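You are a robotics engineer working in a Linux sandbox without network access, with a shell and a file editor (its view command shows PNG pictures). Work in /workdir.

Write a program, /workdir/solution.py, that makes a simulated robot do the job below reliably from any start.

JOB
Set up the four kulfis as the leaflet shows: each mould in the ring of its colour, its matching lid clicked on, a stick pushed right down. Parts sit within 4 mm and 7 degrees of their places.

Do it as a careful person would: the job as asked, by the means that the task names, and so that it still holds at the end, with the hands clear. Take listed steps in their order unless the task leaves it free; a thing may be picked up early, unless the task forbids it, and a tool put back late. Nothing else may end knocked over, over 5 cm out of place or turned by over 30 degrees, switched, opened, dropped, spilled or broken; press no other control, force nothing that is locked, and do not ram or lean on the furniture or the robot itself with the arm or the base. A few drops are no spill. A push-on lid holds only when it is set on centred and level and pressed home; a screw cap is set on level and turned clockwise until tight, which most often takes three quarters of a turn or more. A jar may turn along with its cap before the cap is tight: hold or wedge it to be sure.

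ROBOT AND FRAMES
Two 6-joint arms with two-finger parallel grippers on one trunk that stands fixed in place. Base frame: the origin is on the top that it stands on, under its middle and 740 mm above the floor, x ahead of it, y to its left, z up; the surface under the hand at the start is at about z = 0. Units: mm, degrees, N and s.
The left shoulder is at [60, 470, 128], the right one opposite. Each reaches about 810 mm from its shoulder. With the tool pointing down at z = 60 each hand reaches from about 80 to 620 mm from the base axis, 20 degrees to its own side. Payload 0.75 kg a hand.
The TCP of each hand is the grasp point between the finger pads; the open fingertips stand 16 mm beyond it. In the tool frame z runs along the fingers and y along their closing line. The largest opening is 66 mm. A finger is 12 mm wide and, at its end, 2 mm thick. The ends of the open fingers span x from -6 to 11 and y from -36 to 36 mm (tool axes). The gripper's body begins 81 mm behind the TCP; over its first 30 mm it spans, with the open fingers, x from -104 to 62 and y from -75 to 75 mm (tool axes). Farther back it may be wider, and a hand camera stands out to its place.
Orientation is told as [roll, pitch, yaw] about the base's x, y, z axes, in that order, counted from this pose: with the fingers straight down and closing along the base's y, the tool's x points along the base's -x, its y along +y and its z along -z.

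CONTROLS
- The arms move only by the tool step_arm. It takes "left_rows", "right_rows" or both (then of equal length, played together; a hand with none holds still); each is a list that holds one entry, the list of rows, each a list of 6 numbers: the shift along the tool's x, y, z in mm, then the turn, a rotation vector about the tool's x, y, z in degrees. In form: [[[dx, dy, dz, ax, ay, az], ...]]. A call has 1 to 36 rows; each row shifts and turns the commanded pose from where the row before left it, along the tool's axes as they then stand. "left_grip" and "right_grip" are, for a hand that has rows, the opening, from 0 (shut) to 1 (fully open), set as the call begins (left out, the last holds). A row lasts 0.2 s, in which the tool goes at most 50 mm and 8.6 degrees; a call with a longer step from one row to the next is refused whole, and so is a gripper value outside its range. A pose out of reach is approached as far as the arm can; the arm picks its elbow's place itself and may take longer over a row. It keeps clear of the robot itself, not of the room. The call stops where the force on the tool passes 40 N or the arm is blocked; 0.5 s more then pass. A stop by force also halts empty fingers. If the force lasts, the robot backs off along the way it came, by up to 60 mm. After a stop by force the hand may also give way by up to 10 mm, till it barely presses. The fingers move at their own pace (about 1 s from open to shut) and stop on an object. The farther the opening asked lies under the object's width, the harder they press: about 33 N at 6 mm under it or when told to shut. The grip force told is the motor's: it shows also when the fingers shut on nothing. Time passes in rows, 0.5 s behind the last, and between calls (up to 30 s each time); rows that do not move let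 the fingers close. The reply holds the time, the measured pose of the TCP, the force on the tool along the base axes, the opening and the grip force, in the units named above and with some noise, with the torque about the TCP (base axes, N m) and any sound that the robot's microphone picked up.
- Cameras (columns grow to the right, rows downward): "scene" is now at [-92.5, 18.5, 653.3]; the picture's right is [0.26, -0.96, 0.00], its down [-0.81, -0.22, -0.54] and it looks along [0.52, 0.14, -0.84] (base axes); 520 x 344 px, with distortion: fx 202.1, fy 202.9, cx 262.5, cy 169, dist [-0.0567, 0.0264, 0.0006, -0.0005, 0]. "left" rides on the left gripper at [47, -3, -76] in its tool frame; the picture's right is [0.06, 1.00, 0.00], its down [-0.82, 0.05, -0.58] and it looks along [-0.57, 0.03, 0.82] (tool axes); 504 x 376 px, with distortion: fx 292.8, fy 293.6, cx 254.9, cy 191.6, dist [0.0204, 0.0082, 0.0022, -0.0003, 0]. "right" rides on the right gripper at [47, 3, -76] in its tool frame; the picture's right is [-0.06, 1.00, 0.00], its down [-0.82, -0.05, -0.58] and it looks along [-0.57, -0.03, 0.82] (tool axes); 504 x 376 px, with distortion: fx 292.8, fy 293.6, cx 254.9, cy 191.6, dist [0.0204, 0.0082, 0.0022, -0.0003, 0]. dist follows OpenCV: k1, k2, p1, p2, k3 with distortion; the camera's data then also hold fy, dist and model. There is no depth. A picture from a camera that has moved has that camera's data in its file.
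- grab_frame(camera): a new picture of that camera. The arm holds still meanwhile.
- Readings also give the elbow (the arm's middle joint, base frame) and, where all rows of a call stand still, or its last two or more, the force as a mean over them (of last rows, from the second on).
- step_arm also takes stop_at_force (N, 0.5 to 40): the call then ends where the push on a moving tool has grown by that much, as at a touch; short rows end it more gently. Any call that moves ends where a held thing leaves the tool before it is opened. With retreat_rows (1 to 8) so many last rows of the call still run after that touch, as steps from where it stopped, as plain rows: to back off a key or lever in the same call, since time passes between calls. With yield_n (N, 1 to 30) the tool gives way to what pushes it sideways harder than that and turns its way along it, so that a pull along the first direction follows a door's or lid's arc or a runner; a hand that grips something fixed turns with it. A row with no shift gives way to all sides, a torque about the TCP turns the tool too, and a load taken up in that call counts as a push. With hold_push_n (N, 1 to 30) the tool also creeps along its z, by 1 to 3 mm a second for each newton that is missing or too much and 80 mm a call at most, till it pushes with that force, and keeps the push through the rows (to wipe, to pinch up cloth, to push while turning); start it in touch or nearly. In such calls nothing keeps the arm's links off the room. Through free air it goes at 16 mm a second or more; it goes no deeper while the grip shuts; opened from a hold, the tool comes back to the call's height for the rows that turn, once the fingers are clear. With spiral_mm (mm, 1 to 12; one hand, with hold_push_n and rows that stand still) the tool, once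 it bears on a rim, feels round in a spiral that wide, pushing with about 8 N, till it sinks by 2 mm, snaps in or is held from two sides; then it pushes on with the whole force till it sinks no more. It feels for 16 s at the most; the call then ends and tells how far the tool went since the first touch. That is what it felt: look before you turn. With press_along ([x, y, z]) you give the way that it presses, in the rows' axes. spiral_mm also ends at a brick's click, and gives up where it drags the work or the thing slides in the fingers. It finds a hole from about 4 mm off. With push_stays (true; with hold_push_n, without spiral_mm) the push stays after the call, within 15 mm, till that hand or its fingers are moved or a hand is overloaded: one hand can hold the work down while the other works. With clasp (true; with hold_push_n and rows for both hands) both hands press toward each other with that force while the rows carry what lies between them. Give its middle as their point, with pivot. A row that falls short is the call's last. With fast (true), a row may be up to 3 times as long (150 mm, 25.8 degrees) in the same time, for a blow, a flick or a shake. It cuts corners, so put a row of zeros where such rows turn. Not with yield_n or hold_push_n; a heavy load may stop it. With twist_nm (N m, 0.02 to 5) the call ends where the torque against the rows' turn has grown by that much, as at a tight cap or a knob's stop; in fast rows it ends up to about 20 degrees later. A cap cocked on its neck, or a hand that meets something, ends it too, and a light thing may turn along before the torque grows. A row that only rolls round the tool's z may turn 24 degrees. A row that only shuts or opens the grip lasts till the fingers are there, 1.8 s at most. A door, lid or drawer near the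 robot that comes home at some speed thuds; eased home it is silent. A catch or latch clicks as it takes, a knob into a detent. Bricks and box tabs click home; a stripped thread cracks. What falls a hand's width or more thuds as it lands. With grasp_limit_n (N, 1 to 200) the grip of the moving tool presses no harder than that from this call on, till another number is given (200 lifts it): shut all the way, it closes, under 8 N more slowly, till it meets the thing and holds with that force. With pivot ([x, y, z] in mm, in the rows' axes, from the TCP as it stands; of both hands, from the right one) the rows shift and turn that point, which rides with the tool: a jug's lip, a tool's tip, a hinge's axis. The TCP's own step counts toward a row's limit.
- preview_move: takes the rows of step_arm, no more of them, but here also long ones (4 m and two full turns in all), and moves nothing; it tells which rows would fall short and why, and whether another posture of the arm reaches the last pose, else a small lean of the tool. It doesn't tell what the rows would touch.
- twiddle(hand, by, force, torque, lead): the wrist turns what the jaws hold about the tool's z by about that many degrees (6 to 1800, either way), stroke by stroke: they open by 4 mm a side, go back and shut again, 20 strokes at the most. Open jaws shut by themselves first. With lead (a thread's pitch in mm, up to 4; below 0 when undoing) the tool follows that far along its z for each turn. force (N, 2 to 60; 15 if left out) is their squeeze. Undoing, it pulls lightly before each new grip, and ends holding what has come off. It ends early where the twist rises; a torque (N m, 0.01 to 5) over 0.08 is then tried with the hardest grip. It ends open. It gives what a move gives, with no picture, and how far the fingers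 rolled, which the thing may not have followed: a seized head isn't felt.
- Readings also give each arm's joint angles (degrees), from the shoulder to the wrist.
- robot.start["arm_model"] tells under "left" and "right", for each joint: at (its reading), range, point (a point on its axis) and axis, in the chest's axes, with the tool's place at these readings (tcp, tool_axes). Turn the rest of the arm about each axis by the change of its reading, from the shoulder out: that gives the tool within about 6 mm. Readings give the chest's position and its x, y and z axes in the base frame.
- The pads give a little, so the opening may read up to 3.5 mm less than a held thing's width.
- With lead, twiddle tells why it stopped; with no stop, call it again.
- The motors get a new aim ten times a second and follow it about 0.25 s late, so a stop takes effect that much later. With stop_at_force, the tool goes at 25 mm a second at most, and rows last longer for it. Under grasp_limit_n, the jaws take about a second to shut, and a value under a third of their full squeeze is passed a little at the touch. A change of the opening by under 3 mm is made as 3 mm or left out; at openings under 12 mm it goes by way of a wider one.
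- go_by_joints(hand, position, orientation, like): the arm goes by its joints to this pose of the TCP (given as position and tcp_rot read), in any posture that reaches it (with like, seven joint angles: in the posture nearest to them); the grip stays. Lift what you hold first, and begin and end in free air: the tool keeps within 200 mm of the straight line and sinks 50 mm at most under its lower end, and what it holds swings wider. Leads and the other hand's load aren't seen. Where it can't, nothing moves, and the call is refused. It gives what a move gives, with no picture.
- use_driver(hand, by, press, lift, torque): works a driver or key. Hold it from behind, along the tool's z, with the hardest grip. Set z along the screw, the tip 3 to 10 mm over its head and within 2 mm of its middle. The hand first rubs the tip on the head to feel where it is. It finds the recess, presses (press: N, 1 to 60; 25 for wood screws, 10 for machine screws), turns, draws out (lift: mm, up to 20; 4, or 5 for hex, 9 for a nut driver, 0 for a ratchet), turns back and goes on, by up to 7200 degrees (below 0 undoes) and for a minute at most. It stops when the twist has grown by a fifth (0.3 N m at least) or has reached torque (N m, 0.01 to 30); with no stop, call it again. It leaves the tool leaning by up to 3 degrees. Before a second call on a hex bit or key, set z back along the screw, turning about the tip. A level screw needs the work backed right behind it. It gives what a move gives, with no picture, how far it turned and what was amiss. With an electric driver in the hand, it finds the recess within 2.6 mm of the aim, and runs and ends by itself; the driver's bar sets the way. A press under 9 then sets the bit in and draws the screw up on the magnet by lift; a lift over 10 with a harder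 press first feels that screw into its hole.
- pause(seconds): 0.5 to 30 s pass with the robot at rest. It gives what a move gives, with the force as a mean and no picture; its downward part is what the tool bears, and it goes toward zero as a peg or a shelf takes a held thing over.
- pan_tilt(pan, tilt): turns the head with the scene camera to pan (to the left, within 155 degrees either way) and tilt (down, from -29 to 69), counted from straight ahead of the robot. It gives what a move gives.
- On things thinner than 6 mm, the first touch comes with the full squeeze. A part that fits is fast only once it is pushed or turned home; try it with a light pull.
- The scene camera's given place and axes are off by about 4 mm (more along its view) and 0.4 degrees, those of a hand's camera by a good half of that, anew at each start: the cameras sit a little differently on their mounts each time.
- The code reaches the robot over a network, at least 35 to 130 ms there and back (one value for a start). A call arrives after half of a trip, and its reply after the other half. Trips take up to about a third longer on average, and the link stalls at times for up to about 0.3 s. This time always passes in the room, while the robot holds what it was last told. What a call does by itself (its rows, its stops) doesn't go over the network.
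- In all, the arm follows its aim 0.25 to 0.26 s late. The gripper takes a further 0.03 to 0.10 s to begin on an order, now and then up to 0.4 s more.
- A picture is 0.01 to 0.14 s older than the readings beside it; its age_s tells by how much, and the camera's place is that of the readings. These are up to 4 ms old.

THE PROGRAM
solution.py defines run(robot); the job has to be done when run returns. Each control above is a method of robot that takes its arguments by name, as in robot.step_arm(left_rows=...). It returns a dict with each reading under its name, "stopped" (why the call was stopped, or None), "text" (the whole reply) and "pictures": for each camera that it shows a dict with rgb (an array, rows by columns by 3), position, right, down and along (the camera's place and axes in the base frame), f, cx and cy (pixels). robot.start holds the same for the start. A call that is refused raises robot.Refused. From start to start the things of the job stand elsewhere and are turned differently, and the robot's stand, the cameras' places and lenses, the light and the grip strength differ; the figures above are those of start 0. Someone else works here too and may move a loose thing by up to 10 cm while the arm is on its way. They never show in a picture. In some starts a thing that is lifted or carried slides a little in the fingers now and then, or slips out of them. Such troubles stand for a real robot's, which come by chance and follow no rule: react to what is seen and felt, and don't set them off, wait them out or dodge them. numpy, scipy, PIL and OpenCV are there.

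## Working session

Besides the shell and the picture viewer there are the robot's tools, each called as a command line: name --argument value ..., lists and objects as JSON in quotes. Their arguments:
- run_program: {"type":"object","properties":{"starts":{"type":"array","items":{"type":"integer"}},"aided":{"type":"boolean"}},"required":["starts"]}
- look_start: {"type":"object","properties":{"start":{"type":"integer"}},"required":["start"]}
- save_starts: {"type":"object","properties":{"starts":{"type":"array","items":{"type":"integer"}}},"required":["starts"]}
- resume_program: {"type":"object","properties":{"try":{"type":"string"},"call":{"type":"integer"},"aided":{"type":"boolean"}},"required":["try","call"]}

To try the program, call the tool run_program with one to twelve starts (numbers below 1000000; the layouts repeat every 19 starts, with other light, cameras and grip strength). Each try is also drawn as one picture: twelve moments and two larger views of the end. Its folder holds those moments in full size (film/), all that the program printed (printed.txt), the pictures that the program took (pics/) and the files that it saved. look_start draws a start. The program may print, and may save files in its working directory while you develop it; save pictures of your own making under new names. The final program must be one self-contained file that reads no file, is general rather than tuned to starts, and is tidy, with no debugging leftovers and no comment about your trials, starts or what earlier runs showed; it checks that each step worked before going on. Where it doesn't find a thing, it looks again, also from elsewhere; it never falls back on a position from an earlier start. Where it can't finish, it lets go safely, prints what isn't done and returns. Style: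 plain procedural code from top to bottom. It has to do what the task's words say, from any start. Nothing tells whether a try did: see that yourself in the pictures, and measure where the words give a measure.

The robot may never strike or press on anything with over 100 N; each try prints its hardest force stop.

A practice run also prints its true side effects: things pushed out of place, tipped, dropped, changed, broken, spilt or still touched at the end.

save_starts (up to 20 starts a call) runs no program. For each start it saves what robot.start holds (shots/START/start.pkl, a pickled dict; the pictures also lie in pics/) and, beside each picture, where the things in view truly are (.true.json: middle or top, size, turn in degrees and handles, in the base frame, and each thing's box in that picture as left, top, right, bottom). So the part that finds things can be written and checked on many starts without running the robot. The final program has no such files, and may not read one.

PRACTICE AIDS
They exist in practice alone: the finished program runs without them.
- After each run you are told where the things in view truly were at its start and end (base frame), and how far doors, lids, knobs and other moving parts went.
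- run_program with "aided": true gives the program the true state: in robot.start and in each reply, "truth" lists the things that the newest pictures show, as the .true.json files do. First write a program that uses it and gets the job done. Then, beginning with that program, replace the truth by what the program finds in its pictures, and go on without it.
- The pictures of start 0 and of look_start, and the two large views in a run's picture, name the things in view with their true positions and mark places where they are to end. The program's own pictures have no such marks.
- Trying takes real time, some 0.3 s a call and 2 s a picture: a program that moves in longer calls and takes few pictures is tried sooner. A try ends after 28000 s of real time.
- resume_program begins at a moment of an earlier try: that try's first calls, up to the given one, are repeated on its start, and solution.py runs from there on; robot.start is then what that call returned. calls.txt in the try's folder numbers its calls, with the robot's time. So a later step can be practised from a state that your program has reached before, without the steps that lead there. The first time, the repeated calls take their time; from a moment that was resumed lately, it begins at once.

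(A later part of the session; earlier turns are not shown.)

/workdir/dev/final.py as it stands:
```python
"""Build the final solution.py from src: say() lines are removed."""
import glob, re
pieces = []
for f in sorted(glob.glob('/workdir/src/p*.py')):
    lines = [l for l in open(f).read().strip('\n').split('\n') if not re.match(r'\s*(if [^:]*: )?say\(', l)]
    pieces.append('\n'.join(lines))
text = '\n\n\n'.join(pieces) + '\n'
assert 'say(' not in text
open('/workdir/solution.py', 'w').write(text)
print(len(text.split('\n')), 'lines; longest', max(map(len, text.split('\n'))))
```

run_program --starts '[61,63,65,66,67,68,69,70,72,73,74,75]' --aided true

```text
start 61: the program ran to its end; ended at 1644 s after 953 calls; force stops 0; side effects: none; picture: runs/032_start61/film.png
truly, at the start (base frame, mm): kulfi stand middle [310.0, 95.0, 25.0], turned 111.0 degrees; mango mould middle [217.0, 487.0, 40.0], turned 58.0 degrees; bamboo stick middle [440.0, -145.0, 67.0], turned -90.0 degrees; pistachio mould middle [418.0, 364.0, 49.0], turned 151.0 degrees; bamboo stick middle [440.0, -185.0, 67.0], turned -90.0 degrees; rose mould middle [301.0, 385.0, 49.0], turned 138.0 degrees; bamboo stick middle [440.0, -225.0, 67.0], turned -90.0 degrees; chocolate mould middle [352.0, 466.0, 49.0], turned 14.0 degrees; bamboo stick middle [440.0, -265.0, 67.0], turned -90.0 degrees; yellow mould lid middle [248.0, -271.0, 20.0], turned -4.0 degrees; green mould lid middle [379.0, -136.0, 20.0], turned -132.0 degrees; pink mould lid middle [266.0, -158.0, 20.0], turned -90.0 degrees; brown mould lid middle [384.0, -260.0, 20.0], turned -95.0 degrees; stick board middle [345.0, -205.0, 17.0], turned -90.0 degrees; kulfi leaflet middle [583.0, 26.0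, 133.0], turned -90.0 degrees; mould board middle [334.0, 378.0, 5.0], turned -90.0 degrees
truly, at the end (base frame, mm): kulfi stand middle [310.0, 95.0, 25.0], turned 111.0 degrees; mango mould middle [349.0, -7.0, 47.0], turned -123.0 degrees; bamboo stick middle [272.0, 195.0, 77.0], turned 167.0 degrees; pistachio mould middle [323.0, 62.0, 47.0], turned 106.0 degrees; bamboo stick middle [296.0, 129.0, 77.0], turned -167.0 degrees; rose mould middle [296.0, 128.0, 47.0], turned -120.0 degrees; bamboo stick middle [323.0, 62.0, 77.0], turned -43.0 degrees; chocolate mould middle [272.0, 195.0, 47.0], turned 128.0 degrees; bamboo stick middle [348.0, -6.0, 77.0], turned 72.0 degrees; yellow mould lid middle [349.0, -7.0, 90.0], turned -26.0 degrees; green mould lid middle [323.0, 62.0, 90.0], turned -94.0 degrees; pink mould lid middle [296.0, 128.0, 90.0], turned -111.0 degrees; brown mould lid middle [272.0, 195.0, 90.0], turned -127.0 degrees; yellow t-shirt middle [283.0, -541.0, 32.0], its own corners (two of the hem, then the upper outer ends) [[204.0, -545.0, 1.0], [276.0, -537.0, 1.0], [332.0, -639.0, 1.0], [228.0, -464.0, 1.0]], the middle of its top edge [367.0, -564.0, 5.0], 21% lying open; mould board middle [334.0, 378.0, 5.0], turned -90.0 degrees; blue napkin middle [292.0, 667.0, 24.0], its own corners [[250.0, 675.0, 1.0], [288.0, 778.0, 1.0], [243.0, 687.0, 49.0], [357.0, 543.0, 3.0]], 21% lying open
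All four kulfis are set up.

start 63: the program ran to its end; ended at 1767 s after 830 calls; force stops 0; side effects: none; picture: runs/032_start63/film.png
truly, at the start (base frame, mm): kulfi stand middle [363.0, -14.0, 25.0], turned 115.0 degrees; mango mould middle [343.0, 360.0, 49.0], turned -89.0 degrees; bamboo stick middle [490.0, -245.0, 67.0], turned -90.0 degrees; pistachio mould middle [425.0, 219.0, 49.0], turned -80.0 degrees; bamboo stick middle [490.0, -285.0, 67.0], turned -90.0 degrees; rose mould middle [330.0, 195.0, 49.0], turned -116.0 degrees; bamboo stick middle [490.0, -325.0, 67.0], turned -90.0 degrees; chocolate mould middle [453.0, 358.0, 49.0], turned 110.0 degrees; bamboo stick middle [490.0, -365.0, 67.0], turned -90.0 degrees; yellow mould lid middle [322.0, -410.0, 17.0], turned -16.0 degrees; green mould lid middle [414.0, -242.0, 20.0], turned -77.0 degrees; pink mould lid middle [316.0, -258.0, 20.0], turned -90.0 degrees; brown mould lid middle [438.0, -384.0, 20.0], turned 1.0 degrees; blue napkin middle [341.0, 568.0, 25.0], its own corners [[300.0, 576.0, 1.0], [338.0, 678.0, 1.0], [292.0, 587.0, 49.0], [407.0, 444.0, 3.0]], 21% lying open; stick board middle [395.0, -305.0, 17.0], turned -90.0 degrees; mould board middle [397.0, 271.0, 5.0], turned -94.0 degrees
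truly, at the end (base frame, mm): kulfi stand middle [363.0, -14.0, 25.0], turned 115.0 degrees; mango mould middle [409.0, -110.0, 47.0], turned -73.0 degrees; pistachio mould middle [380.0, -45.0, 47.0], turned -105.0 degrees; bamboo stick middle [380.0, -45.0, 77.0], turned -94.0 degrees; rose mould middle [387.0, 74.0, 20.0], turned 19.0 degrees; bamboo stick middle [408.0, -111.0, 77.0], turned 174.0 degrees; chocolate mould middle [318.0, 84.0, 47.0], turned 64.0 degrees; bamboo stick middle [490.0, -365.0, 67.0], turned -90.0 degrees; yellow mould lid middle [409.0, -110.0, 90.0], turned -15.0 degrees; green mould lid middle [380.0, -45.0, 90.0], turned -65.0 degrees; pink mould lid middle [208.0, -82.0, 11.0], turned -66.0 degrees; brown mould lid middle [318.0, 84.0, 90.0], turned 38.0 degrees; blue napkin middle [341.0, 568.0, 25.0], its own corners [[300.0, 576.0, 1.0], [338.0, 678.0, 1.0], [292.0, 587.0, 49.0], [407.0, 444.0, 3.0]], 21% lying open; yellow t-shirt middle [333.0, -641.0, 32.0], its own corners (two of the hem, then the upper outer ends) [[254.0, -645.0, 1.0], [326.0, -637.0, 1.0], [382.0, -739.0, 1.0], [279.0, -564.0, 1.0]], the middle of its top edge [417.0, -664.0, 5.0], 21% lying open; mould board middle [398.0, 273.0, 5.0], turned -94.0 degrees; stick board middle [395.0, -305.0, 17.0], turned -90.0 degrees
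Not done: pink lid, pink stick

start 65: the program ran to its end; ended at 2024 s after 1162 calls; force stops 0; side effects: none; picture: runs/032_start65/film.png
truly, at the start (base frame, mm): kulfi stand middle [354.0, 173.0, 25.0], turned -60.0 degrees; mango mould middle [316.0, 537.0, 49.0], turned 48.0 degrees; bamboo stick middle [440.0, -45.0, 67.0], turned -90.0 degrees; pistachio mould middle [462.0, 343.0, 19.0], turned 179.0 degrees; bamboo stick middle [440.0, -85.0, 67.0], turned -90.0 degrees; rose mould middle [341.0, 400.0, 49.0], turned 35.0 degrees; bamboo stick middle [440.0, -125.0, 67.0], turned -90.0 degrees; chocolate mould middle [411.0, 480.0, 49.0], turned -120.0 degrees; bamboo stick middle [440.0, -165.0, 67.0], turned -90.0 degrees; yellow mould lid middle [243.0, -202.0, 17.0], turned -57.0 degrees; green mould lid middle [354.0, -58.0, 20.0], turned -90.0 degrees; pink mould lid middle [274.0, -53.0, 20.0], turned -5.0 degrees; brown mould lid middle [380.0, -206.0, 18.0], turned -147.0 degrees; stick board middle [345.0, -105.0, 17.0], turned -90.0 degrees; kulfi leaflet middle [582.0, 151.0, 133.0], turned -89.0 degrees; mould board middle [344.0, 465.0, 5.0], turned -83.0 degrees
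truly, at the end (base frame, mm): kulfi stand middle [352.0, 173.0, 25.0], turned -60.0 degrees; mango mould middle [299.0, 266.0, 47.0], turned 157.0 degrees; bamboo stick middle [299.0, 267.0, 77.0], turned 15.0 degrees; pistachio mould middle [334.0, 203.0, 47.0], turned 78.0 degrees; bamboo stick middle [334.0, 204.0, 77.0], turned 10.0 degrees; rose mould middle [370.0, 140.0, 47.0], turned 5.0 degrees; bamboo stick middle [370.0, 141.0, 77.0], turned 44.0 degrees; chocolate mould middle [405.0, 78.0, 47.0], turned 75.0 degrees; bamboo stick middle [440.0, -165.0, 67.0], turned -90.0 degrees; yellow mould lid middle [299.0, 266.0, 90.0], turned -3.0 degrees; green mould lid middle [334.0, 203.0, 90.0], turned -158.0 degrees; pink mould lid middle [370.0, 140.0, 90.0], turned 20.0 degrees; brown mould lid middle [403.0, -82.0, 32.0], turned -104.0 degrees; yellow t-shirt middle [283.0, -441.0, 32.0], its own corners (two of the hem, then the upper outer ends) [[204.0, -445.0, 1.0], [276.0, -437.0, 1.0], [332.0, -539.0, 1.0], [228.0, -364.0, 1.0]], the middle of its top edge [367.0, -464.0, 5.0], 21% lying open; mould board middle [345.0, 465.0, 5.0], turned -83.0 degrees; blue napkin middle [292.0, 767.0, 25.0], its own corners [[250.0, 776.0, 1.0], [288.0, 878.0, 1.0], [243.0, 786.0, 49.0], [359.0, 642.0, 3.0]], 21% lying open
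Not done: brown lid, brown stick

start 66: the program ran to its end; ended at 1580 s after 971 calls; force stops 0; side effects: none; picture: runs/032_start66/film.png
truly, at the start (base frame, mm): kulfi stand middle [357.0, 51.0, 25.0], turned 42.0 degrees; mango mould middle [338.0, 354.0, 49.0], turned 76.0 degrees; bamboo stick middle [490.0, -195.0, 67.0], turned -90.0 degrees; pistachio mould middle [452.0, 297.0, 49.0], turned 163.0 degrees; bamboo stick middle [490.0, -235.0, 67.0], turned -90.0 degrees; rose mould middle [345.0, 268.0, 49.0], turned 89.0 degrees; bamboo stick middle [490.0, -275.0, 67.0], turned -90.0 degrees; bamboo stick middle [490.0, -315.0, 67.0], turned -90.0 degrees; yellow mould lid middle [316.0, -302.0, 20.0], turned -90.0 degrees; green mould lid middle [432.0, -191.0, 20.0], turned 34.0 degrees; pink mould lid middle [327.0, -165.0, 20.0], turned 11.0 degrees; brown mould lid middle [420.0, -323.0, 20.0], turned 178.0 degrees; stick board middle [395.0, -255.0, 17.0], turned -90.0 degrees; kulfi leaflet middle [643.0, 13.0, 133.0], turned -90.0 degrees; mould board middle [368.0, 336.0, 5.0], turned -78.0 degrees; yellow t-shirt middle [333.0, -591.0, 32.0], its own corners (two of the hem, then the upper outer ends) [[254.0, -595.0, 1.0], [326.0, -587.0, 1.0], [382.0, -689.0, 1.0], [279.0, -514.0, 1.0]], the middle of its top edge [417.0, -614.0, 5.0], 21% lying open
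truly, at the end (base frame, mm): kulfi stand middle [357.0, 51.0, 25.0], turned 42.0 degrees; mango mould middle [275.0, -20.0, 47.0], turned -94.0 degrees; pistachio mould middle [330.0, 25.0, 47.0], turned -134.0 degrees; bamboo stick middle [386.0, 76.0, 77.0], turned -69.0 degrees; rose mould middle [385.0, 75.0, 47.0], turned 36.0 degrees; bamboo stick middle [330.0, 24.0, 77.0], turned 44.0 degrees; chocolate mould middle [437.0, 123.0, 47.0], turned 37.0 degrees; bamboo stick middle [276.0, -20.0, 77.0], turned -41.0 degrees; yellow mould lid middle [275.0, -20.0, 90.0], turned 12.0 degrees; green mould lid middle [330.0, 25.0, 90.0], turned -78.0 degrees; pink mould lid middle [385.0, 75.0, 90.0], turned 103.0 degrees; brown mould lid middle [437.0, 123.0, 90.0], turned -70.0 degrees; yellow t-shirt middle [333.0, -591.0, 32.0], its own corners (two of the hem, then the upper outer ends) [[254.0, -595.0, 1.0], [326.0, -587.0, 1.0], [382.0, -689.0, 1.0], [279.0, -514.0, 1.0]], the middle of its top edge [417.0, -614.0, 5.0], 21% lying open; mould board middle [367.0, 337.0, 5.0], turned -78.0 degrees; stick board middle [393.0, -253.0, 17.0], turned -90.0 degrees
All four kulfis are set up.

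start 67: the program ran to its end; ended at 1298 s after 764 calls; force stops 0; side effects: none; picture: runs/032_start67/film.png
truly, at the start (base frame, mm): kulfi stand middle [316.0, 138.0, 25.0], turned -22.0 degrees; mango mould middle [276.0, 455.0, 49.0], turned 83.0 degrees; bamboo stick middle [440.0, -145.0, 67.0], turned -90.0 degrees; pistachio mould middle [390.0, 318.0, 49.0], turned -90.0 degrees; bamboo stick middle [440.0, -185.0, 67.0], turned -90.0 degrees; rose mould middle [309.0, 314.0, 49.0], turned 37.0 degrees; bamboo stick middle [440.0, -225.0, 67.0], turned -90.0 degrees; chocolate mould middle [372.0, 435.0, 49.0], turned -169.0 degrees; bamboo stick middle [440.0, -265.0, 67.0], turned -90.0 degrees; yellow mould lid middle [266.0, -252.0, 20.0], turned -90.0 degrees; green mould lid middle [354.0, -158.0, 20.0], turned -90.0 degrees; pink mould lid middle [279.0, -137.0, 20.0], turned -72.0 degrees; brown mould lid middle [354.0, -252.0, 20.0], turned -90.0 degrees; stick board middle [345.0, -205.0, 17.0], turned -90.0 degrees; kulfi leaflet middle [588.0, 88.0, 133.0], turned -90.0 degrees; mould board middle [340.0, 365.0, 5.0], turned -90.0 degrees
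truly, at the end (base frame, mm): kulfi stand middle [316.0, 138.0, 25.0], turned -23.0 degrees; mango mould middle [217.0, 181.0, 47.0], turned 80.0 degrees; bamboo stick middle [418.0, 96.0, 77.0], turned -18.0 degrees; pistachio mould middle [283.0, 153.0, 47.0], turned -121.0 degrees; bamboo stick middle [218.0, 181.0, 77.0], turned 64.0 degrees; rose mould middle [349.0, 126.0, 47.0], turned -132.0 degrees; bamboo stick middle [349.0, 126.0, 77.0], turned 0.0 degrees; chocolate mould middle [417.0, 97.0, 47.0], turned 151.0 degrees; bamboo stick middle [283.0, 152.0, 77.0], turned -109.0 degrees; yellow mould lid middle [217.0, 181.0, 90.0], turned 34.0 degrees; green mould lid middle [283.0, 153.0, 90.0], turned 13.0 degrees; pink mould lid middle [349.0, 126.0, 90.0], turned -122.0 degrees; brown mould lid middle [417.0, 97.0, 90.0], turned 1.0 degrees; yellow t-shirt middle [283.0, -541.0, 32.0], its own corners (two of the hem, then the upper outer ends) [[204.0, -545.0, 1.0], [276.0, -537.0, 1.0], [332.0, -639.0, 1.0], [228.0, -464.0, 1.0]], the middle of its top edge [367.0, -564.0, 5.0], 21% lying open; mould board middle [340.0, 365.0, 5.0], turned -90.0 degrees; blue napkin middle [292.0, 668.0, 25.0], its own corners [[250.0, 676.0, 1.0], [288.0, 778.0, 1.0], [242.0, 687.0, 49.0], [357.0, 544.0, 3.0]], 21% lying open
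All four kulfis are set up.

start 68: the program ran to its end; ended at 1495 s after 841 calls; force stops 0; side effects: none; picture: runs/032_start68/film.png
truly, at the start (base frame, mm): kulfi stand middle [335.0, 165.0, 25.0], turned 147.0 degrees; mango mould middle [336.0, 457.0, 49.0], turned -86.0 degrees; bamboo stick middle [490.0, -95.0, 67.0], turned -90.0 degrees; pistachio mould middle [362.0, 359.0, 49.0], turned 63.0 degrees; bamboo stick middle [490.0, -135.0, 67.0], turned -90.0 degrees; rose mould middle [252.0, 378.0, 19.0], turned -90.0 degrees; bamboo stick middle [490.0, -175.0, 67.0], turned -90.0 degrees; chocolate mould middle [457.0, 501.0, 49.0], turned 24.0 degrees; bamboo stick middle [490.0, -215.0, 67.0], turned -90.0 degrees; yellow mould lid middle [308.0, -210.0, 20.0], turned -68.0 degrees; green mould lid middle [404.0, -108.0, 20.0], turned -90.0 degrees; pink mould lid middle [316.0, -108.0, 20.0], turned -90.0 degrees; brown mould lid middle [429.0, -259.0, 17.0], turned 58.0 degrees; stick board middle [395.0, -155.0, 17.0], turned -90.0 degrees; kulfi leaflet middle [630.0, 210.0, 133.0], turned -92.0 degrees; mould board middle [390.0, 414.0, 5.0], turned -86.0 degrees
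truly, at the end (base frame, mm): kulfi stand middle [335.0, 165.0, 25.0], turned 147.0 degrees; mango mould middle [426.0, 106.0, 47.0], turned 16.0 degrees; bamboo stick middle [243.0, 223.0, 77.0], turned 85.0 degrees; pistachio mould middle [365.0, 144.0, 47.0], turned 39.0 degrees; bamboo stick middle [306.0, 185.0, 77.0], turned -47.0 degrees; rose mould middle [305.0, 185.0, 47.0], turned -73.0 degrees; bamboo stick middle [366.0, 145.0, 77.0], turned -159.0 degrees; chocolate mould middle [243.0, 222.0, 47.0], turned 69.0 degrees; bamboo stick middle [426.0, 107.0, 77.0], turned 48.0 degrees; yellow mould lid middle [426.0, 106.0, 90.0], turned -29.0 degrees; green mould lid middle [365.0, 144.0, 90.0], turned -66.0 degrees; pink mould lid middle [305.0, 185.0, 90.0], turned -74.0 degrees; brown mould lid middle [243.0, 222.0, 90.0], turned 90.0 degrees; yellow t-shirt middle [333.0, -491.0, 32.0], its own corners (two of the hem, then the upper outer ends) [[254.0, -495.0, 1.0], [326.0, -487.0, 1.0], [382.0, -589.0, 1.0], [278.0, -414.0, 1.0]], the middle of its top edge [417.0, -514.0, 5.0], 21% lying open; mould board middle [390.0, 415.0, 5.0], turned -86.0 degrees; blue napkin middle [341.0, 718.0, 25.0], its own corners [[300.0, 726.0, 1.0], [338.0, 828.0, 1.0], [292.0, 737.0, 49.0], [407.0, 594.0, 3.0]], 21% lying open
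All four kulfis are set up.

start 69: the program ran to its end; ended at 1663 s after 1026 calls; force stops 0; side effects: kulfi chocolate was dropped, not set down; kulfi mango was dropped, not set down; kulfi pistachio was dropped, not set down; kulfi rose was dropped, not set down; picture: runs/032_start69/film.png
truly, at the start (base frame, mm): kulfi stand middle [326.0, 89.0, 25.0], turned -39.0 degrees; mango mould middle [246.0, 443.0, 49.0], turned -50.0 degrees; bamboo stick middle [435.0, -152.0, 67.0], turned -97.0 degrees; pistachio mould middle [381.0, 298.0, 49.0], turned 27.0 degrees; bamboo stick middle [430.0, -191.0, 67.0], turned -97.0 degrees; rose mould middle [251.0, 357.0, 49.0], turned 146.0 degrees; bamboo stick middle [425.0, -231.0, 67.0], turned -97.0 degrees; chocolate mould middle [354.0, 407.0, 49.0], turned -12.0 degrees; bamboo stick middle [420.0, -271.0, 67.0], turned -97.0 degrees; yellow mould lid middle [249.0, -237.0, 20.0], turned -97.0 degrees; green mould lid middle [348.0, -154.0, 20.0], turned -97.0 degrees; pink mould lid middle [266.0, -120.0, 20.0], turned -23.0 degrees; brown mould lid middle [336.0, -247.0, 20.0], turned -97.0 degrees; stick board middle [333.0, -200.0, 17.0], turned -97.0 degrees; kulfi leaflet middle [590.0, 65.0, 133.0], turned -91.0 degrees; mould board middle [340.0, 365.0, 5.0], turned -90.0 degrees
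truly, at the end (base frame, mm): kulfi stand middle [326.0, 89.0, 25.0], turned -39.0 degrees; mango mould middle [242.0, 158.0, 47.0], turned -115.0 degrees; pistachio mould middle [299.0, 113.0, 47.0], turned -113.0 degrees; rose mould middle [429.0, 93.0, 20.0], turned -124.0 degrees; bamboo stick middle [411.0, 20.0, 77.0], turned 127.0 degrees; chocolate mould middle [411.0, 20.0, 47.0], turned -55.0 degrees; bamboo stick middle [420.0, -271.0, 67.0], turned -97.0 degrees; yellow mould lid middle [242.0, 158.0, 90.0], turned -107.0 degrees; green mould lid middle [299.0, 113.0, 90.0], turned -46.0 degrees; pink mould lid middle [266.0, -120.0, 20.0], turned -22.0 degrees; brown mould lid middle [411.0, 20.0, 90.0], turned -102.0 degrees; yellow t-shirt middle [283.0, -541.0, 32.0], its own corners (two of the hem, then the upper outer ends) [[204.0, -545.0, 1.0], [276.0, -537.0, 1.0], [332.0, -639.0, 1.0], [228.0, -464.0, 1.0]], the middle of its top edge [367.0, -564.0, 5.0], 21% lying open; mould board middle [340.0, 365.0, 5.0], turned -90.0 degrees; blue napkin middle [292.0, 668.0, 25.0], its own corners [[250.0, 676.0, 1.0], [288.0, 778.0, 1.0], [242.0, 687.0, 49.0], [357.0, 544.0, 3.0]], 21% lying open; stick board middle [333.0, -200.0, 17.0], turned -97.0 degrees
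Not done: pink mould, pink lid, pink stick

start 70: the program ran to its end; ended at 1616 s after 910 calls; force stops 0; side effects: none; picture: runs/032_start70/film.png
truly, at the start (base frame, mm): kulfi stand middle [417.0, 128.0, 25.0], turned -80.0 degrees; mango mould middle [313.0, 548.0, 19.0], turned -179.0 degrees; bamboo stick middle [492.0, -129.0, 67.0], turned -90.0 degrees; pistachio mould middle [457.0, 349.0, 49.0], turned 43.0 degrees; bamboo stick middle [492.0, -169.0, 67.0], turned -90.0 degrees; rose mould middle [371.0, 409.0, 49.0], turned -25.0 degrees; bamboo stick middle [491.0, -209.0, 67.0], turned -90.0 degrees; chocolate mould middle [450.0, 430.0, 49.0], turned 45.0 degrees; bamboo stick middle [491.0, -249.0, 67.0], turned -90.0 degrees; yellow mould lid middle [316.0, -259.0, 20.0], turned -135.0 degrees; green mould lid middle [406.0, -142.0, 20.0], turned -90.0 degrees; pink mould lid middle [325.0, -106.0, 20.0], turned -176.0 degrees; brown mould lid middle [424.0, -243.0, 20.0], turned 100.0 degrees; stick board middle [397.0, -189.0, 17.0], turned -90.0 degrees; kulfi leaflet middle [618.0, 149.0, 133.0], turned -90.0 degrees; yellow t-shirt middle [333.0, -491.0, 32.0], its own corners (two of the hem, then the upper outer ends) [[254.0, -495.0, 1.0], [326.0, -487.0, 1.0], [382.0, -589.0, 1.0], [278.0, -414.0, 1.0]], the middle of its top edge [417.0, -514.0, 5.0], 21% lying open
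truly, at the end (base frame, mm): kulfi stand middle [417.0, 128.0, 25.0], turned -80.0 degrees; mango mould middle [400.0, 234.0, 47.0], turned 64.0 degrees; pistachio mould middle [413.0, 163.0, 47.0], turned 24.0 degrees; rose mould middle [425.0, 92.0, 47.0], turned 84.0 degrees; bamboo stick middle [425.0, 91.0, 77.0], turned 5.0 degrees; chocolate mould middle [436.0, 21.0, 47.0], turned 6.0 degrees; bamboo stick middle [436.0, 21.0, 77.0], turned -55.0 degrees; yellow mould lid middle [400.0, 234.0, 90.0], turned -58.0 degrees; green mould lid middle [413.0, 163.0, 90.0], turned -149.0 degrees; pink mould lid middle [425.0, 92.0, 90.0], turned -7.0 degrees; brown mould lid middle [436.0, 21.0, 90.0], turned 156.0 degrees; yellow t-shirt middle [333.0, -491.0, 32.0], its own corners (two of the hem, then the upper outer ends) [[254.0, -495.0, 1.0], [326.0, -487.0, 1.0], [382.0, -589.0, 1.0], [278.0, -414.0, 1.0]], the middle of its top edge [417.0, -514.0, 5.0], 21% lying open; mould board middle [377.0, 413.0, 5.0], turned -89.0 degrees; blue napkin middle [342.0, 717.0, 25.0], its own corners [[300.0, 726.0, 1.0], [338.0, 829.0, 1.0], [295.0, 732.0, 42.0], [407.0, 594.0, 3.0]], 21% lying open; stick board middle [395.0, -190.0, 17.0], turned -91.0 degrees
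All four kulfis are set up.

start 72: the program ran to its end; ended at 1986 s after 1099 calls; force stops 0; side effects: none; picture: runs/032_start72/film.png
truly, at the start (base frame, mm): kulfi stand middle [317.0, 61.0, 25.0], turned -178.0 degrees; mango mould middle [215.0, 560.0, 20.0], turned -92.0 degrees; bamboo stick middle [435.0, -41.0, 67.0], turned -89.0 degrees; pistachio mould middle [355.0, 417.0, 49.0], turned 82.0 degrees; bamboo stick middle [436.0, -81.0, 67.0], turned -89.0 degrees; rose mould middle [251.0, 439.0, 49.0], turned 73.0 degrees; bamboo stick middle [437.0, -121.0, 67.0], turned -89.0 degrees; chocolate mould middle [413.0, 566.0, 49.0], turned 135.0 degrees; bamboo stick middle [438.0, -161.0, 67.0], turned -89.0 degrees; yellow mould lid middle [294.0, -208.0, 17.0], turned -23.0 degrees; green mould lid middle [380.0, -41.0, 20.0], turned 116.0 degrees; pink mould lid middle [278.0, -49.0, 20.0], turned 6.0 degrees; brown mould lid middle [391.0, -177.0, 20.0], turned 89.0 degrees; stick board middle [342.0, -103.0, 17.0], turned -89.0 degrees; kulfi leaflet middle [580.0, 180.0, 133.0], turned -90.0 degrees; yellow t-shirt middle [283.0, -441.0, 32.0], its own corners (two of the hem, then the upper outer ends) [[204.0, -445.0, 1.0], [276.0, -437.0, 1.0], [332.0, -539.0, 1.0], [228.0, -364.0, 1.0]], the middle of its top edge [367.0, -464.0, 5.0], 21% lying open
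truly, at the end (base frame, mm): kulfi stand middle [317.0, 61.0, 25.0], turned -178.0 degrees; mango mould middle [426.0, 65.0, 47.0], turned -16.0 degrees; pistachio mould middle [353.0, 62.0, 50.0], turned 80.0 degrees; bamboo stick middle [196.0, -239.0, 3.0], turned 0.0 degrees; rose mould middle [281.0, 59.0, 47.0], turned 173.0 degrees; chocolate mould middle [208.0, 56.0, 47.0], turned 71.0 degrees; yellow mould lid middle [426.0, 65.0, 90.0], turned 73.0 degrees; green mould lid middle [355.0, 79.0, 89.0], turned -6.0 degrees; pink mould lid middle [281.0, 59.0, 90.0], turned 0.0 degrees; brown mould lid middle [208.0, 56.0, 90.0], turned 139.0 degrees; yellow t-shirt middle [283.0, -441.0, 32.0], its own corners (two of the hem, then the upper outer ends) [[204.0, -445.0, 1.0], [276.0, -437.0, 1.0], [332.0, -539.0, 1.0], [228.0, -364.0, 1.0]], the middle of its top edge [367.0, -464.0, 5.0], 21% lying open; mould board middle [350.0, 480.0, 5.0], turned -93.0 degrees; blue napkin middle [292.0, 768.0, 25.0], its own corners [[250.0, 776.0, 1.0], [288.0, 878.0, 1.0], [242.0, 787.0, 49.0], [357.0, 644.0, 3.0]], 21% lying open
Not done: green stick

start 73: the program ran to its end; ended at 1803 s after 1063 calls; force stops 0; side effects: none; picture: runs/032_start73/film.png
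truly, at the start (base frame, mm): kulfi stand middle [296.0, 143.0, 25.0], turned 173.0 degrees; mango mould middle [259.0, 439.0, 49.0], turned 161.0 degrees; bamboo stick middle [440.0, -145.0, 67.0], turned -90.0 degrees; pistachio mould middle [427.0, 385.0, 49.0], turned 174.0 degrees; bamboo stick middle [440.0, -185.0, 67.0], turned -90.0 degrees; rose mould middle [331.0, 215.0, 23.0], turned 170.0 degrees; bamboo stick middle [440.0, -225.0, 67.0], turned -90.0 degrees; chocolate mould middle [454.0, 503.0, 20.0], turned 8.0 degrees; bamboo stick middle [440.0, -265.0, 67.0], turned -90.0 degrees; yellow mould lid middle [266.0, -252.0, 20.0], turned -90.0 degrees; green mould lid middle [354.0, -158.0, 20.0], turned -90.0 degrees; pink mould lid middle [266.0, -158.0, 20.0], turned -90.0 degrees; brown mould lid middle [347.0, -292.0, 20.0], turned 2.0 degrees; stick board middle [345.0, -205.0, 17.0], turned -90.0 degrees; kulfi leaflet middle [571.0, 135.0, 133.0], turned -91.0 degrees; mould board middle [351.0, 366.0, 5.0], turned -88.0 degrees
truly, at the end (base frame, mm): kulfi stand middle [296.0, 143.0, 25.0], turned 173.0 degrees; mango mould middle [403.0, 129.0, 47.0], turned -57.0 degrees; bamboo stick middle [258.0, 147.0, 77.0], turned 16.0 degrees; pistachio mould middle [333.0, 140.0, 47.0], turned -28.0 degrees; rose mould middle [259.0, 146.0, 47.0], turned -164.0 degrees; chocolate mould middle [190.0, 158.0, 47.0], turned 153.0 degrees; bamboo stick middle [189.0, 158.0, 77.0], turned -63.0 degrees; yellow mould lid middle [403.0, 129.0, 90.0], turned -94.0 degrees; green mould lid middle [333.0, 140.0, 90.0], turned -97.0 degrees; pink mould lid middle [259.0, 146.0, 90.0], turned -84.0 degrees; brown mould lid middle [190.0, 158.0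, 90.0], turned 76.0 degrees; yellow t-shirt middle [283.0, -541.0, 32.0], its own corners (two of the hem, then the upper outer ends) [[204.0, -545.0, 1.0], [276.0, -537.0, 1.0], [332.0, -639.0, 1.0], [228.0, -464.0, 1.0]], the middle of its top edge [367.0, -564.0, 5.0], 21% lying open; mould board middle [351.0, 367.0, 5.0], turned -88.0 degrees; blue napkin middle [291.0, 668.0, 25.0], its own corners [[250.0, 676.0, 1.0], [288.0, 778.0, 1.0], [242.0, 687.0, 49.0], [357.0, 544.0, 3.0]], 21% lying open; stick board middle [345.0, -205.0, 17.0], turned -90.0 degrees
All four kulfis are set up.

start 74: the program ran to its end; ended at 1458 s after 825 calls; force stops 0; side effects: none; picture: runs/032_start74/film.png
truly, at the start (base frame, mm): kulfi stand middle [309.0, 172.0, 25.0], turned 41.0 degrees; mango mould middle [335.0, 614.0, 19.0], turned -14.0 degrees; bamboo stick middle [440.0, -45.0, 67.0], turned -90.0 degrees; pistachio mould middle [394.0, 387.0, 49.0], turned 56.0 degrees; bamboo stick middle [440.0, -85.0, 67.0], turned -90.0 degrees; rose mould middle [272.0, 381.0, 49.0], turned 23.0 degrees; bamboo stick middle [440.0, -125.0, 67.0], turned -90.0 degrees; chocolate mould middle [384.0, 600.0, 19.0], turned 17.0 degrees; bamboo stick middle [440.0, -165.0, 67.0], turned -90.0 degrees; yellow mould lid middle [245.0, -199.0, 17.0], turned -92.0 degrees; green mould lid middle [386.0, -24.0, 20.0], turned -113.0 degrees; pink mould lid middle [272.0, -24.0, 20.0], turned 77.0 degrees; brown mould lid middle [382.0, -174.0, 20.0], turned 104.0 degrees; stick board middle [345.0, -105.0, 17.0], turned -90.0 degrees; kulfi leaflet middle [574.0, 253.0, 133.0], turned -92.0 degrees; mould board middle [340.0, 465.0, 5.0], turned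 -90.0 degrees
truly, at the end (base frame, mm): kulfi stand middle [309.0, 172.0, 25.0], turned 41.0 degrees; mango mould middle [227.0, 102.0, 47.0], turned 21.0 degrees; bamboo stick middle [391.0, 242.0, 77.0], turned 48.0 degrees; pistachio mould middle [281.0, 146.0, 47.0], turned -98.0 degrees; bamboo stick middle [336.0, 195.0, 77.0], turned 127.0 degrees; rose mould middle [337.0, 195.0, 47.0], turned 38.0 degrees; bamboo stick middle [281.0, 146.0, 77.0], turned -155.0 degrees; chocolate mould middle [392.0, 242.0, 47.0], turned -18.0 degrees; bamboo stick middle [226.0, 102.0, 77.0], turned 144.0 degrees; yellow mould lid middle [227.0, 102.0, 90.0], turned 154.0 degrees; green mould lid middle [281.0, 146.0, 90.0], turned -109.0 degrees; pink mould lid middle [337.0, 195.0, 90.0], turned 101.0 degrees; brown mould lid middle [392.0, 242.0, 90.0], turned 25.0 degrees; yellow t-shirt middle [283.0, -441.0, 32.0], its own corners (two of the hem, then the upper outer ends) [[204.0, -445.0, 1.0], [276.0, -437.0, 1.0], [332.0, -539.0, 1.0], [228.0, -364.0, 1.0]], the middle of its top edge [367.0, -464.0, 5.0], 21% lying open; mould board middle [341.0, 458.0, 5.0], turned -90.0 degrees; kulfi leaflet middle [578.0, 254.0, 133.0], turned -91.0 degrees
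All four kulfis are set up.

start 75: the program ran to its end; ended at 1757 s after 1033 calls; force stops 0; side effects: none; picture: runs/032_start75/film.png
truly, at the start (base frame, mm): kulfi stand middle [344.0, 113.0, 25.0], turned 4.0 degrees; mango mould middle [307.0, 386.0, 49.0], turned 76.0 degrees; bamboo stick middle [490.0, -195.0, 67.0], turned -90.0 degrees; pistachio mould middle [458.0, 225.0, 49.0], turned -38.0 degrees; bamboo stick middle [490.0, -235.0, 67.0], turned -90.0 degrees; rose mould middle [333.0, 281.0, 49.0], turned 89.0 degrees; bamboo stick middle [490.0, -275.0, 67.0], turned -90.0 degrees; chocolate mould middle [425.0, 373.0, 49.0], turned -16.0 degrees; bamboo stick middle [490.0, -315.0, 67.0], turned -90.0 degrees; yellow mould lid middle [316.0, -302.0, 20.0], turned -90.0 degrees; green mould lid middle [445.0, -210.0, 20.0], turned 84.0 degrees; pink mould lid middle [363.0, -185.0, 20.0], turned -151.0 degrees; brown mould lid middle [406.0, -333.0, 20.0], turned -143.0 degrees; stick board middle [395.0, -255.0, 17.0], turned -90.0 degrees; kulfi leaflet middle [633.0, 39.0, 133.0], turned -91.0 degrees; mould board middle [394.0, 304.0, 5.0], turned -88.0 degrees
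truly, at the end (base frame, mm): kulfi stand middle [344.0, 113.0, 25.0], turned 4.0 degrees; mango mould middle [238.0, 105.0, 47.0], turned -150.0 degrees; bamboo stick middle [452.0, 119.0, 77.0], turned -16.0 degrees; pistachio mould middle [307.0, 110.0, 47.0], turned -43.0 degrees; bamboo stick middle [379.0, 114.0, 77.0], turned -44.0 degrees; rose mould middle [379.0, 115.0, 47.0], turned -120.0 degrees; chocolate mould middle [452.0, 119.0, 47.0], turned -6.0 degrees; yellow mould lid middle [238.0, 105.0, 90.0], turned -51.0 degrees; green mould lid middle [307.0, 110.0, 90.0], turned 92.0 degrees; pink mould lid middle [379.0, 115.0, 90.0], turned 144.0 degrees; brown mould lid middle [452.0, 119.0, 90.0], turned 92.0 degrees; yellow t-shirt middle [333.0, -591.0, 32.0], its own corners (two of the hem, then the upper outer ends) [[254.0, -595.0, 1.0], [326.0, -587.0, 1.0], [382.0, -689.0, 1.0], [278.0, -514.0, 1.0]], the middle of its top edge [417.0, -614.0, 5.0], 21% lying open; blue napkin middle [342.0, 618.0, 25.0], its own corners [[300.0, 626.0, 1.0], [338.0, 728.0, 1.0], [292.0, 637.0, 49.0], [407.0, 494.0, 3.0]], 21% lying open; mould board middle [394.0, 304.0, 5.0], turned -88.0 degrees; stick board middle [391.0, -256.0, 17.0], turned -89.0 degrees
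All four kulfis are set up.
```

```bash
cd /workdir; python3 dev/drops.py 032 short | cut -c1-330
```

```text
## 032_start61 All four kulfis are set up. t 1636
   mould yellow #48: l30 DROP NOTFOUND#157
   mould yellow #280: found(347,449,29 t83) l30
   lid brown #326: r-50 DROP found(374,-76,11 t179) r-180>otherhand NOAPPR1#352 r-170>otherhand meeting#368
   lid pink #405: l-30 l-30 DROP found(287,-117,20 t0) l-30 l-30
   stick brown #553: r-50 DROP found(430,-65,2 t90) r-110>table l70 l70
   stick pink #670: r-40 DROP found(437,-90,22 t70) r-120>table l70 l70
   stick yellow #826: r-20 DROP found(451,-78,0 t90) r-100>table l60 l60
## 032_start63 Not done: pink lid, pink stick t 1759
   mould pink #114: l-10 DROP notin
   lid pink #230: r-20 notin notin notin
   lid pink #409: l-10 l-10 notin notin notin | r20 notin notin notin | l10 l10 notin notin notin | l-30 l-30 notin notin notin GIVEUP#660
## 032_start65 Not done: brown lid, brown stick t 2016
   mould brown #89: l0 DROP found(565,425,21 t85) l-80>table l-50
   lid yellow #255: l-50 l-50 DROP found(282,-149,19 t0) l-30 l-30
   lid pink #376: l-10 l-10
   lid brown #416: r-30 DROP NOTFOUND#537 | NOTFOUND#648 | NOTFOUND#760 | NOTFOUND#872 GIVEUP#872
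   stick yellow #872: l-30 l-30 DROP found(451,88,3 t89) noroute noroute noroute noroute l80 notin
## 032_start66 All four kulfis are set up. t 1574
   mould yellow #48: l-10 DROP found(423,202,20 t86) l-90>waisttable r50 r50
   mould green #130: l0 DROP found(384,198,19 t84) l100>table l-50
   lid brown #316: r-50 DROP found(421,-324,20 t1) r-50 SLIP found(319,-243,16 t153) r-140>otherhand NOAPPR1#418 r-170>otherhand NOAPPR1#424 r-130>otherhand meeting#436
   lid green #552: r-20 DROP found(404,-55,13 t177) r170>otherhand meeting#614
## 032_start67 All four kulfis are set up. t 1290
   mould pink #88: l0 DROP found(314,224,20 t83) l-80>waisttable r-50 r-50
   lid pink #362: l-30 l-30 DROP found(405,-5,12 t1) l-30 l-20
   stick brown #470: r-50 MISSED#481 r50 DROP found(443,-153,67 t3) r-50
   stick yellow #541: found(358,-267,13 t90) r-60
   stick green #675: r-40 DROP found(454,17,3 t90) r70 r70
## 032_start68 All four kulfis are set up. t 1486
   mould pink #210: l100>table l60
   lid brown #269: r-50 DROP found(414,-93,31 t25) l-20 l-20
   lid pink #349: l-30 l-30
   lid green #392: l-40 l-40 DROP found(401,-90,21 t1) l-30 l-30
   lid yellow #465: r-40 DROP found(317,-134,21 t0) l-30 l-30
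   stick brown #527: l-50 l-50 DROP found(410,-14,1 t89) l70 l70
   stick pink #610: r-50 DROP found(545,-98,12 t84) r120>table r-60
## 032_start69 Not done: pink mould, pink lid, pink stick t 1654
   mould pink #106: l0 DROP NOTFOUND#244
   mould pink #363: NOTFOUND#473 | NOTFOUND#581 | NOTFOUND#689 GIVEUP#689
   lid yellow #689: r-40 DROP found(305,-142,34 t1) l-30 l-30
## 032_start70 All four kulfis are set up. t 1605
   mould pink #137: l0 DROP found(472,264,19 t85) l90>table l40
   lid pink #341: l-30 l-30 DROP found(314,112,13 t180) r150>otherhand r150>otherhand meeting#402
   lid yellow #444: r0>table l-10 l-10
   lid pink #504: r160>otherhand r160>otherhand meeting#522
   stick yellow #565: l-60 l-60 DROP found(408,-69,9 t84) r80>table l-60 l-60
## 032_start72 Not done: green stick t 1982
   mould yellow #194: l120>table l-50
   lid green #290: r-20 DROP found(374,-17,20 t179) r150>otherhand meeting#339
   lid pink #378: l-10 l-10
   stick yellow #478: l-30 l-30 DROP found(388,-4,4 t90) r-100>table MISSED#548 r90>table r-60
   stick green #627: r-30 DROP found(326,0,12 t89) r70 r60 notin notin notin
   stick brown #820: found(425,-159,67 t0) r-20 DROP found(357,-235,1 t90) r80
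   stick green #908: r-60 notin notin notin | r-70 notin notin notin | l-90 r-90>table l-90 r50 r-90>table GIVEUP#1098
## 032_start73 All four kulfis are set up. t 1793
   mould green #142: l0 DROP found(434,184,20 t84) noroute noroute noroute l80>table SLIP | found(412,219,19 t84) l80>table r-50 r-50
   mould pink #309: l-80>waisttable DROP | found(411,185,19 t84) noroute noroute noroute noroute l60
   lid yellow #432: r-50 DROP found(184,-259,14 t169) r-170>otherhand meeting#531
   lid green #575: l-40 l-40 DROP found(359,-138,18 t0) l-40 l-40
   stick yellow #768: r-50 DROP found(437,-224,68 t1) r-50 notin
   stick pink #928: r60 DROP found(399,-28,1 t90) l70 l70
## 032_start74 All four kulfis are set up. t 1451
   mould yellow #82: l40 DROP found(325,643,22 t83) l40 NOAPPR2#118 l-50
   mould green #181: l0 DROP found(300,347,18 t84) l100>waisttable l40
   lid brown #298: l-50 l-50
   lid pink #341: l0 l0
## 032_start75 All four kulfis are set up. t 1748
   mould brown #44: l-10 DROP found(528,206,19 t84) noroute l40
   mould yellow #225: l0 DROP found(213,273,19 t84) l100>table l-50
   lid brown #307: r-50 DROP found(379,-287,12 t179) r-180>otherhand NOAPPR1#354 r170>otherhand meeting#366
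   lid pink #410: r-40 NOAPPR1#416 r-40 DROP found(339,-228,21 t0) r-40
   stick brown #601: r60 DROP NOTFOUND#724
   stick brown #948: found(518,-201,3 t89) r-80
```

```bash
cd /workdir && ls && wc -l src/* && cat dev/build.sh && python3 dev/drops.py 032 short | head -80
```

```text
__pycache__
dev
log.txt
pics
py
runs
shots
solution.py
src
start0
v
  196 src/p1_base.py
  146 src/p2_motion.py
  345 src/p3_vision.py
  167 src/p4_plan.py
   77 src/p5_calibrate.py
  291 src/p6_find.py
  214 src/p7_grasp.py
  300 src/p8_handle.py
  171 src/p9_run.py
 1907 total
#!/bin/bash
# no argument: final program (say() lines stripped); else with dev log and the given test files
cd /workdir
if [ -n "$1" ]; then cat src/p*.py dev/devlog.py "$@" > solution.py; else python3 dev/final.py; fi
cat src/p*.py dev/devlog.py > dev/lib.py
python3 -m py_compile solution.py; python3 -m pyflakes solution.py 2>/dev/null | head
## 032_start61 All four kulfis are set up. t 1636
   mould yellow #48: l30 DROP NOTFOUND#157
   mould yellow #280: found(347,449,29 t83) l30
   lid brown #326: r-50 DROP found(374,-76,11 t179) r-180>otherhand NOAPPR1#352 r-170>otherhand meeting#368
   lid pink #405: l-30 l-30 DROP found(287,-117,20 t0) l-30 l-30
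   stick brown #553: r-50 DROP found(430,-65,2 t90) r-110>table l70 l70
   stick pink #670: r-40 DROP found(437,-90,22 t70) r-120>table l70 l70
   stick yellow #826: r-20 DROP found(451,-78,0 t90) r-100>table l60 l60
## 032_start63 Not done: pink lid, pink stick t 1759
   mould pink #114: l-10 DROP notin
   lid pink #230: r-20 notin notin notin
   lid pink #409: l-10 l-10 notin notin notin | r20 notin notin notin | l10 l10 notin notin notin | l-30 l-30 notin notin notin GIVEUP#660
## 032_start65 Not done: brown lid, brown stick t 2016
   mould brown #89: l0 DROP found(565,425,21 t85) l-80>table l-50
   lid yellow #255: l-50 l-50 DROP found(282,-149,19 t0) l-30 l-30
   lid pink #376: l-10 l-10
   lid brown #416: r-30 DROP NOTFOUND#537 | NOTFOUND#648 | NOTFOUND#760 | NOTFOUND#872 GIVEUP#872
   stick yellow #872: l-30 l-30 DROP found(451,88,3 t89) noroute noroute noroute noroute l80 notin
## 032_start66 All four kulfis are set up. t 1574
   mould yellow #48: l-10 DROP found(423,202,20 t86) l-90>waisttable r50 r50
   mould green #130: l0 DROP found(384,198,19 t84) l100>table l-50
   lid brown #316: r-50 DROP found(421,-324,20 t1) r-50 SLIP found(319,-243,16 t153) r-140>otherhand NOAPPR1#418 r-170>otherhand NOAPPR1#424 r-130>otherhand meeting#436
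   lid green #552: r-20 DROP found(404,-55,13 t177) r170>otherhand meeting#614
## 032_start67 All four kulfis are set up. t 1290
   mould pink #88: l0 DROP found(314,224,20 t83) l-80>waisttable r-50 r-50
   lid pink #362: l-30 l-30 DROP found(405,-5,12 t1) l-30 l-20
   stick brown #470: r-50 MISSED#481 r50 DROP found(443,-153,67 t3) r-50
   stick yellow #541: found(358,-267,13 t90) r-60
   stick green #675: r-40 DROP found(454,17,3 t90) r70 r70
## 032_start68 All four kulfis are set up. t 1486
   mould pink #210: l100>table l60
   lid brown #269: r-50 DROP found(414,-93,31 t25) l-20 l-20
   lid pink #349: l-30 l-30
   lid green #392: l-40 l-40 DROP found(401,-90,21 t1) l-30 l-30
   lid yellow #465: r-40 DROP found(317,-134,21 t0) l-30 l-30
   stick brown #527: l-50 l-50 DROP found(410,-14,1 t89) l70 l70
   stick pink #610: r-50 DROP found(545,-98,12 t84) r120>table r-60
## 032_start69 Not done: pink mould, pink lid, pink stick t 1654
   mould pink #106: l0 DROP NOTFOUND#244
   mould pink #363: NOTFOUND#473 | NOTFOUND#581 | NOTFOUND#689 GIVEUP#689
   lid yellow #689: r-40 DROP found(305,-142,34 t1) l-30 l-30
## 032_start70 All four kulfis are set up. t 1605
   mould pink #137: l0 DROP found(472,264,19 t85) l90>table l40
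   lid pink #341: l-30 l-30 DROP found(314,112,13 t180) r150>otherhand r150>otherhand meeting#402
   lid yellow #444: r0>table l-10 l-10
   lid pink #504: r160>otherhand r160>otherhand meeting#522
   stick yellow #565: l-60 l-60 DROP found(408,-69,9 t84) r80>table l-60 l-60
## 032_start72 Not done: green stick t 1982
   mould yellow #194: l120>table l-50
   lid green #290: r-20 DROP found(374,-17,20 t179) r150>otherhand meeting#339
   lid pink #378: l-10 l-10
   stick yellow #478: l-30 l-30 DROP found(388,-4,4 t90) r-100>table MISSED#548 r90>table r-60
   stick green #627: r-30 DROP found(326,0,12 t89) r70 r60 notin notin notin
   stick brown #820: found(425,-159,67 t0) r-20 DROP found(357,-235,1 t90) r80
   stick green #908: r-60 notin notin notin | r-70 notin notin notin | l-90 r-90>table l-90 r50 r-90>table GIVEUP#1098
## 032_start73 All four kulfis are set up. t 1793
   mould green #142: l0 DROP found(434,184,20 t84) noroute noroute noroute l80>table SLIP | found(412,219,19 t84) l80>table r-50 r-50
   mould pink #309: l-80>waisttable DROP | found(411,185,19 t84) noroute noroute noroute noroute l60
   lid yellow #432: r-50 DROP found(184,-259,14 t169) r-170>otherhand meeting#531
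   lid green #575: l-40 l-40 DROP found(359,-138,18 t0) l-40 l-40
   stick yellow #768: r-50 DROP found(437,-224,68 t1) r-50 notin
   stick pink #928: r60 DROP found(399,-28,1 t90) l70 l70
## 032_start74 All four kulfis are set up. t 1451
   mould yellow #82: l40 DROP found(325,643,22 t83) l40 NOAPPR2#118 l-50
   mould green #181: l0 DROP found(300,347,18 t84) l100>waisttable l40
   lid brown #298: l-50 l-50
   lid pink #341: l0 l0
## 032_start75 All four kulfis are set up. t 1748
   mould brown #44: l-10 DROP found(528,206,19 t84) noroute l40
   mould yellow #225: l0 DROP found(213,273,19 t84) l100>table l-50
   lid brown #307: r-50 DROP found(379,-287,12 t179) r-180>otherhand NOAPPR1#354 r170>otherhand meeting#366
   lid pink #410: r-40 NOAPPR1#416 r-40 DROP found(339,-228,21 t0) r-40
   stick brown #601: r60 DROP NOTFOUND#724
   stick brown #948: found(518,-201,3 t89) r-80
```

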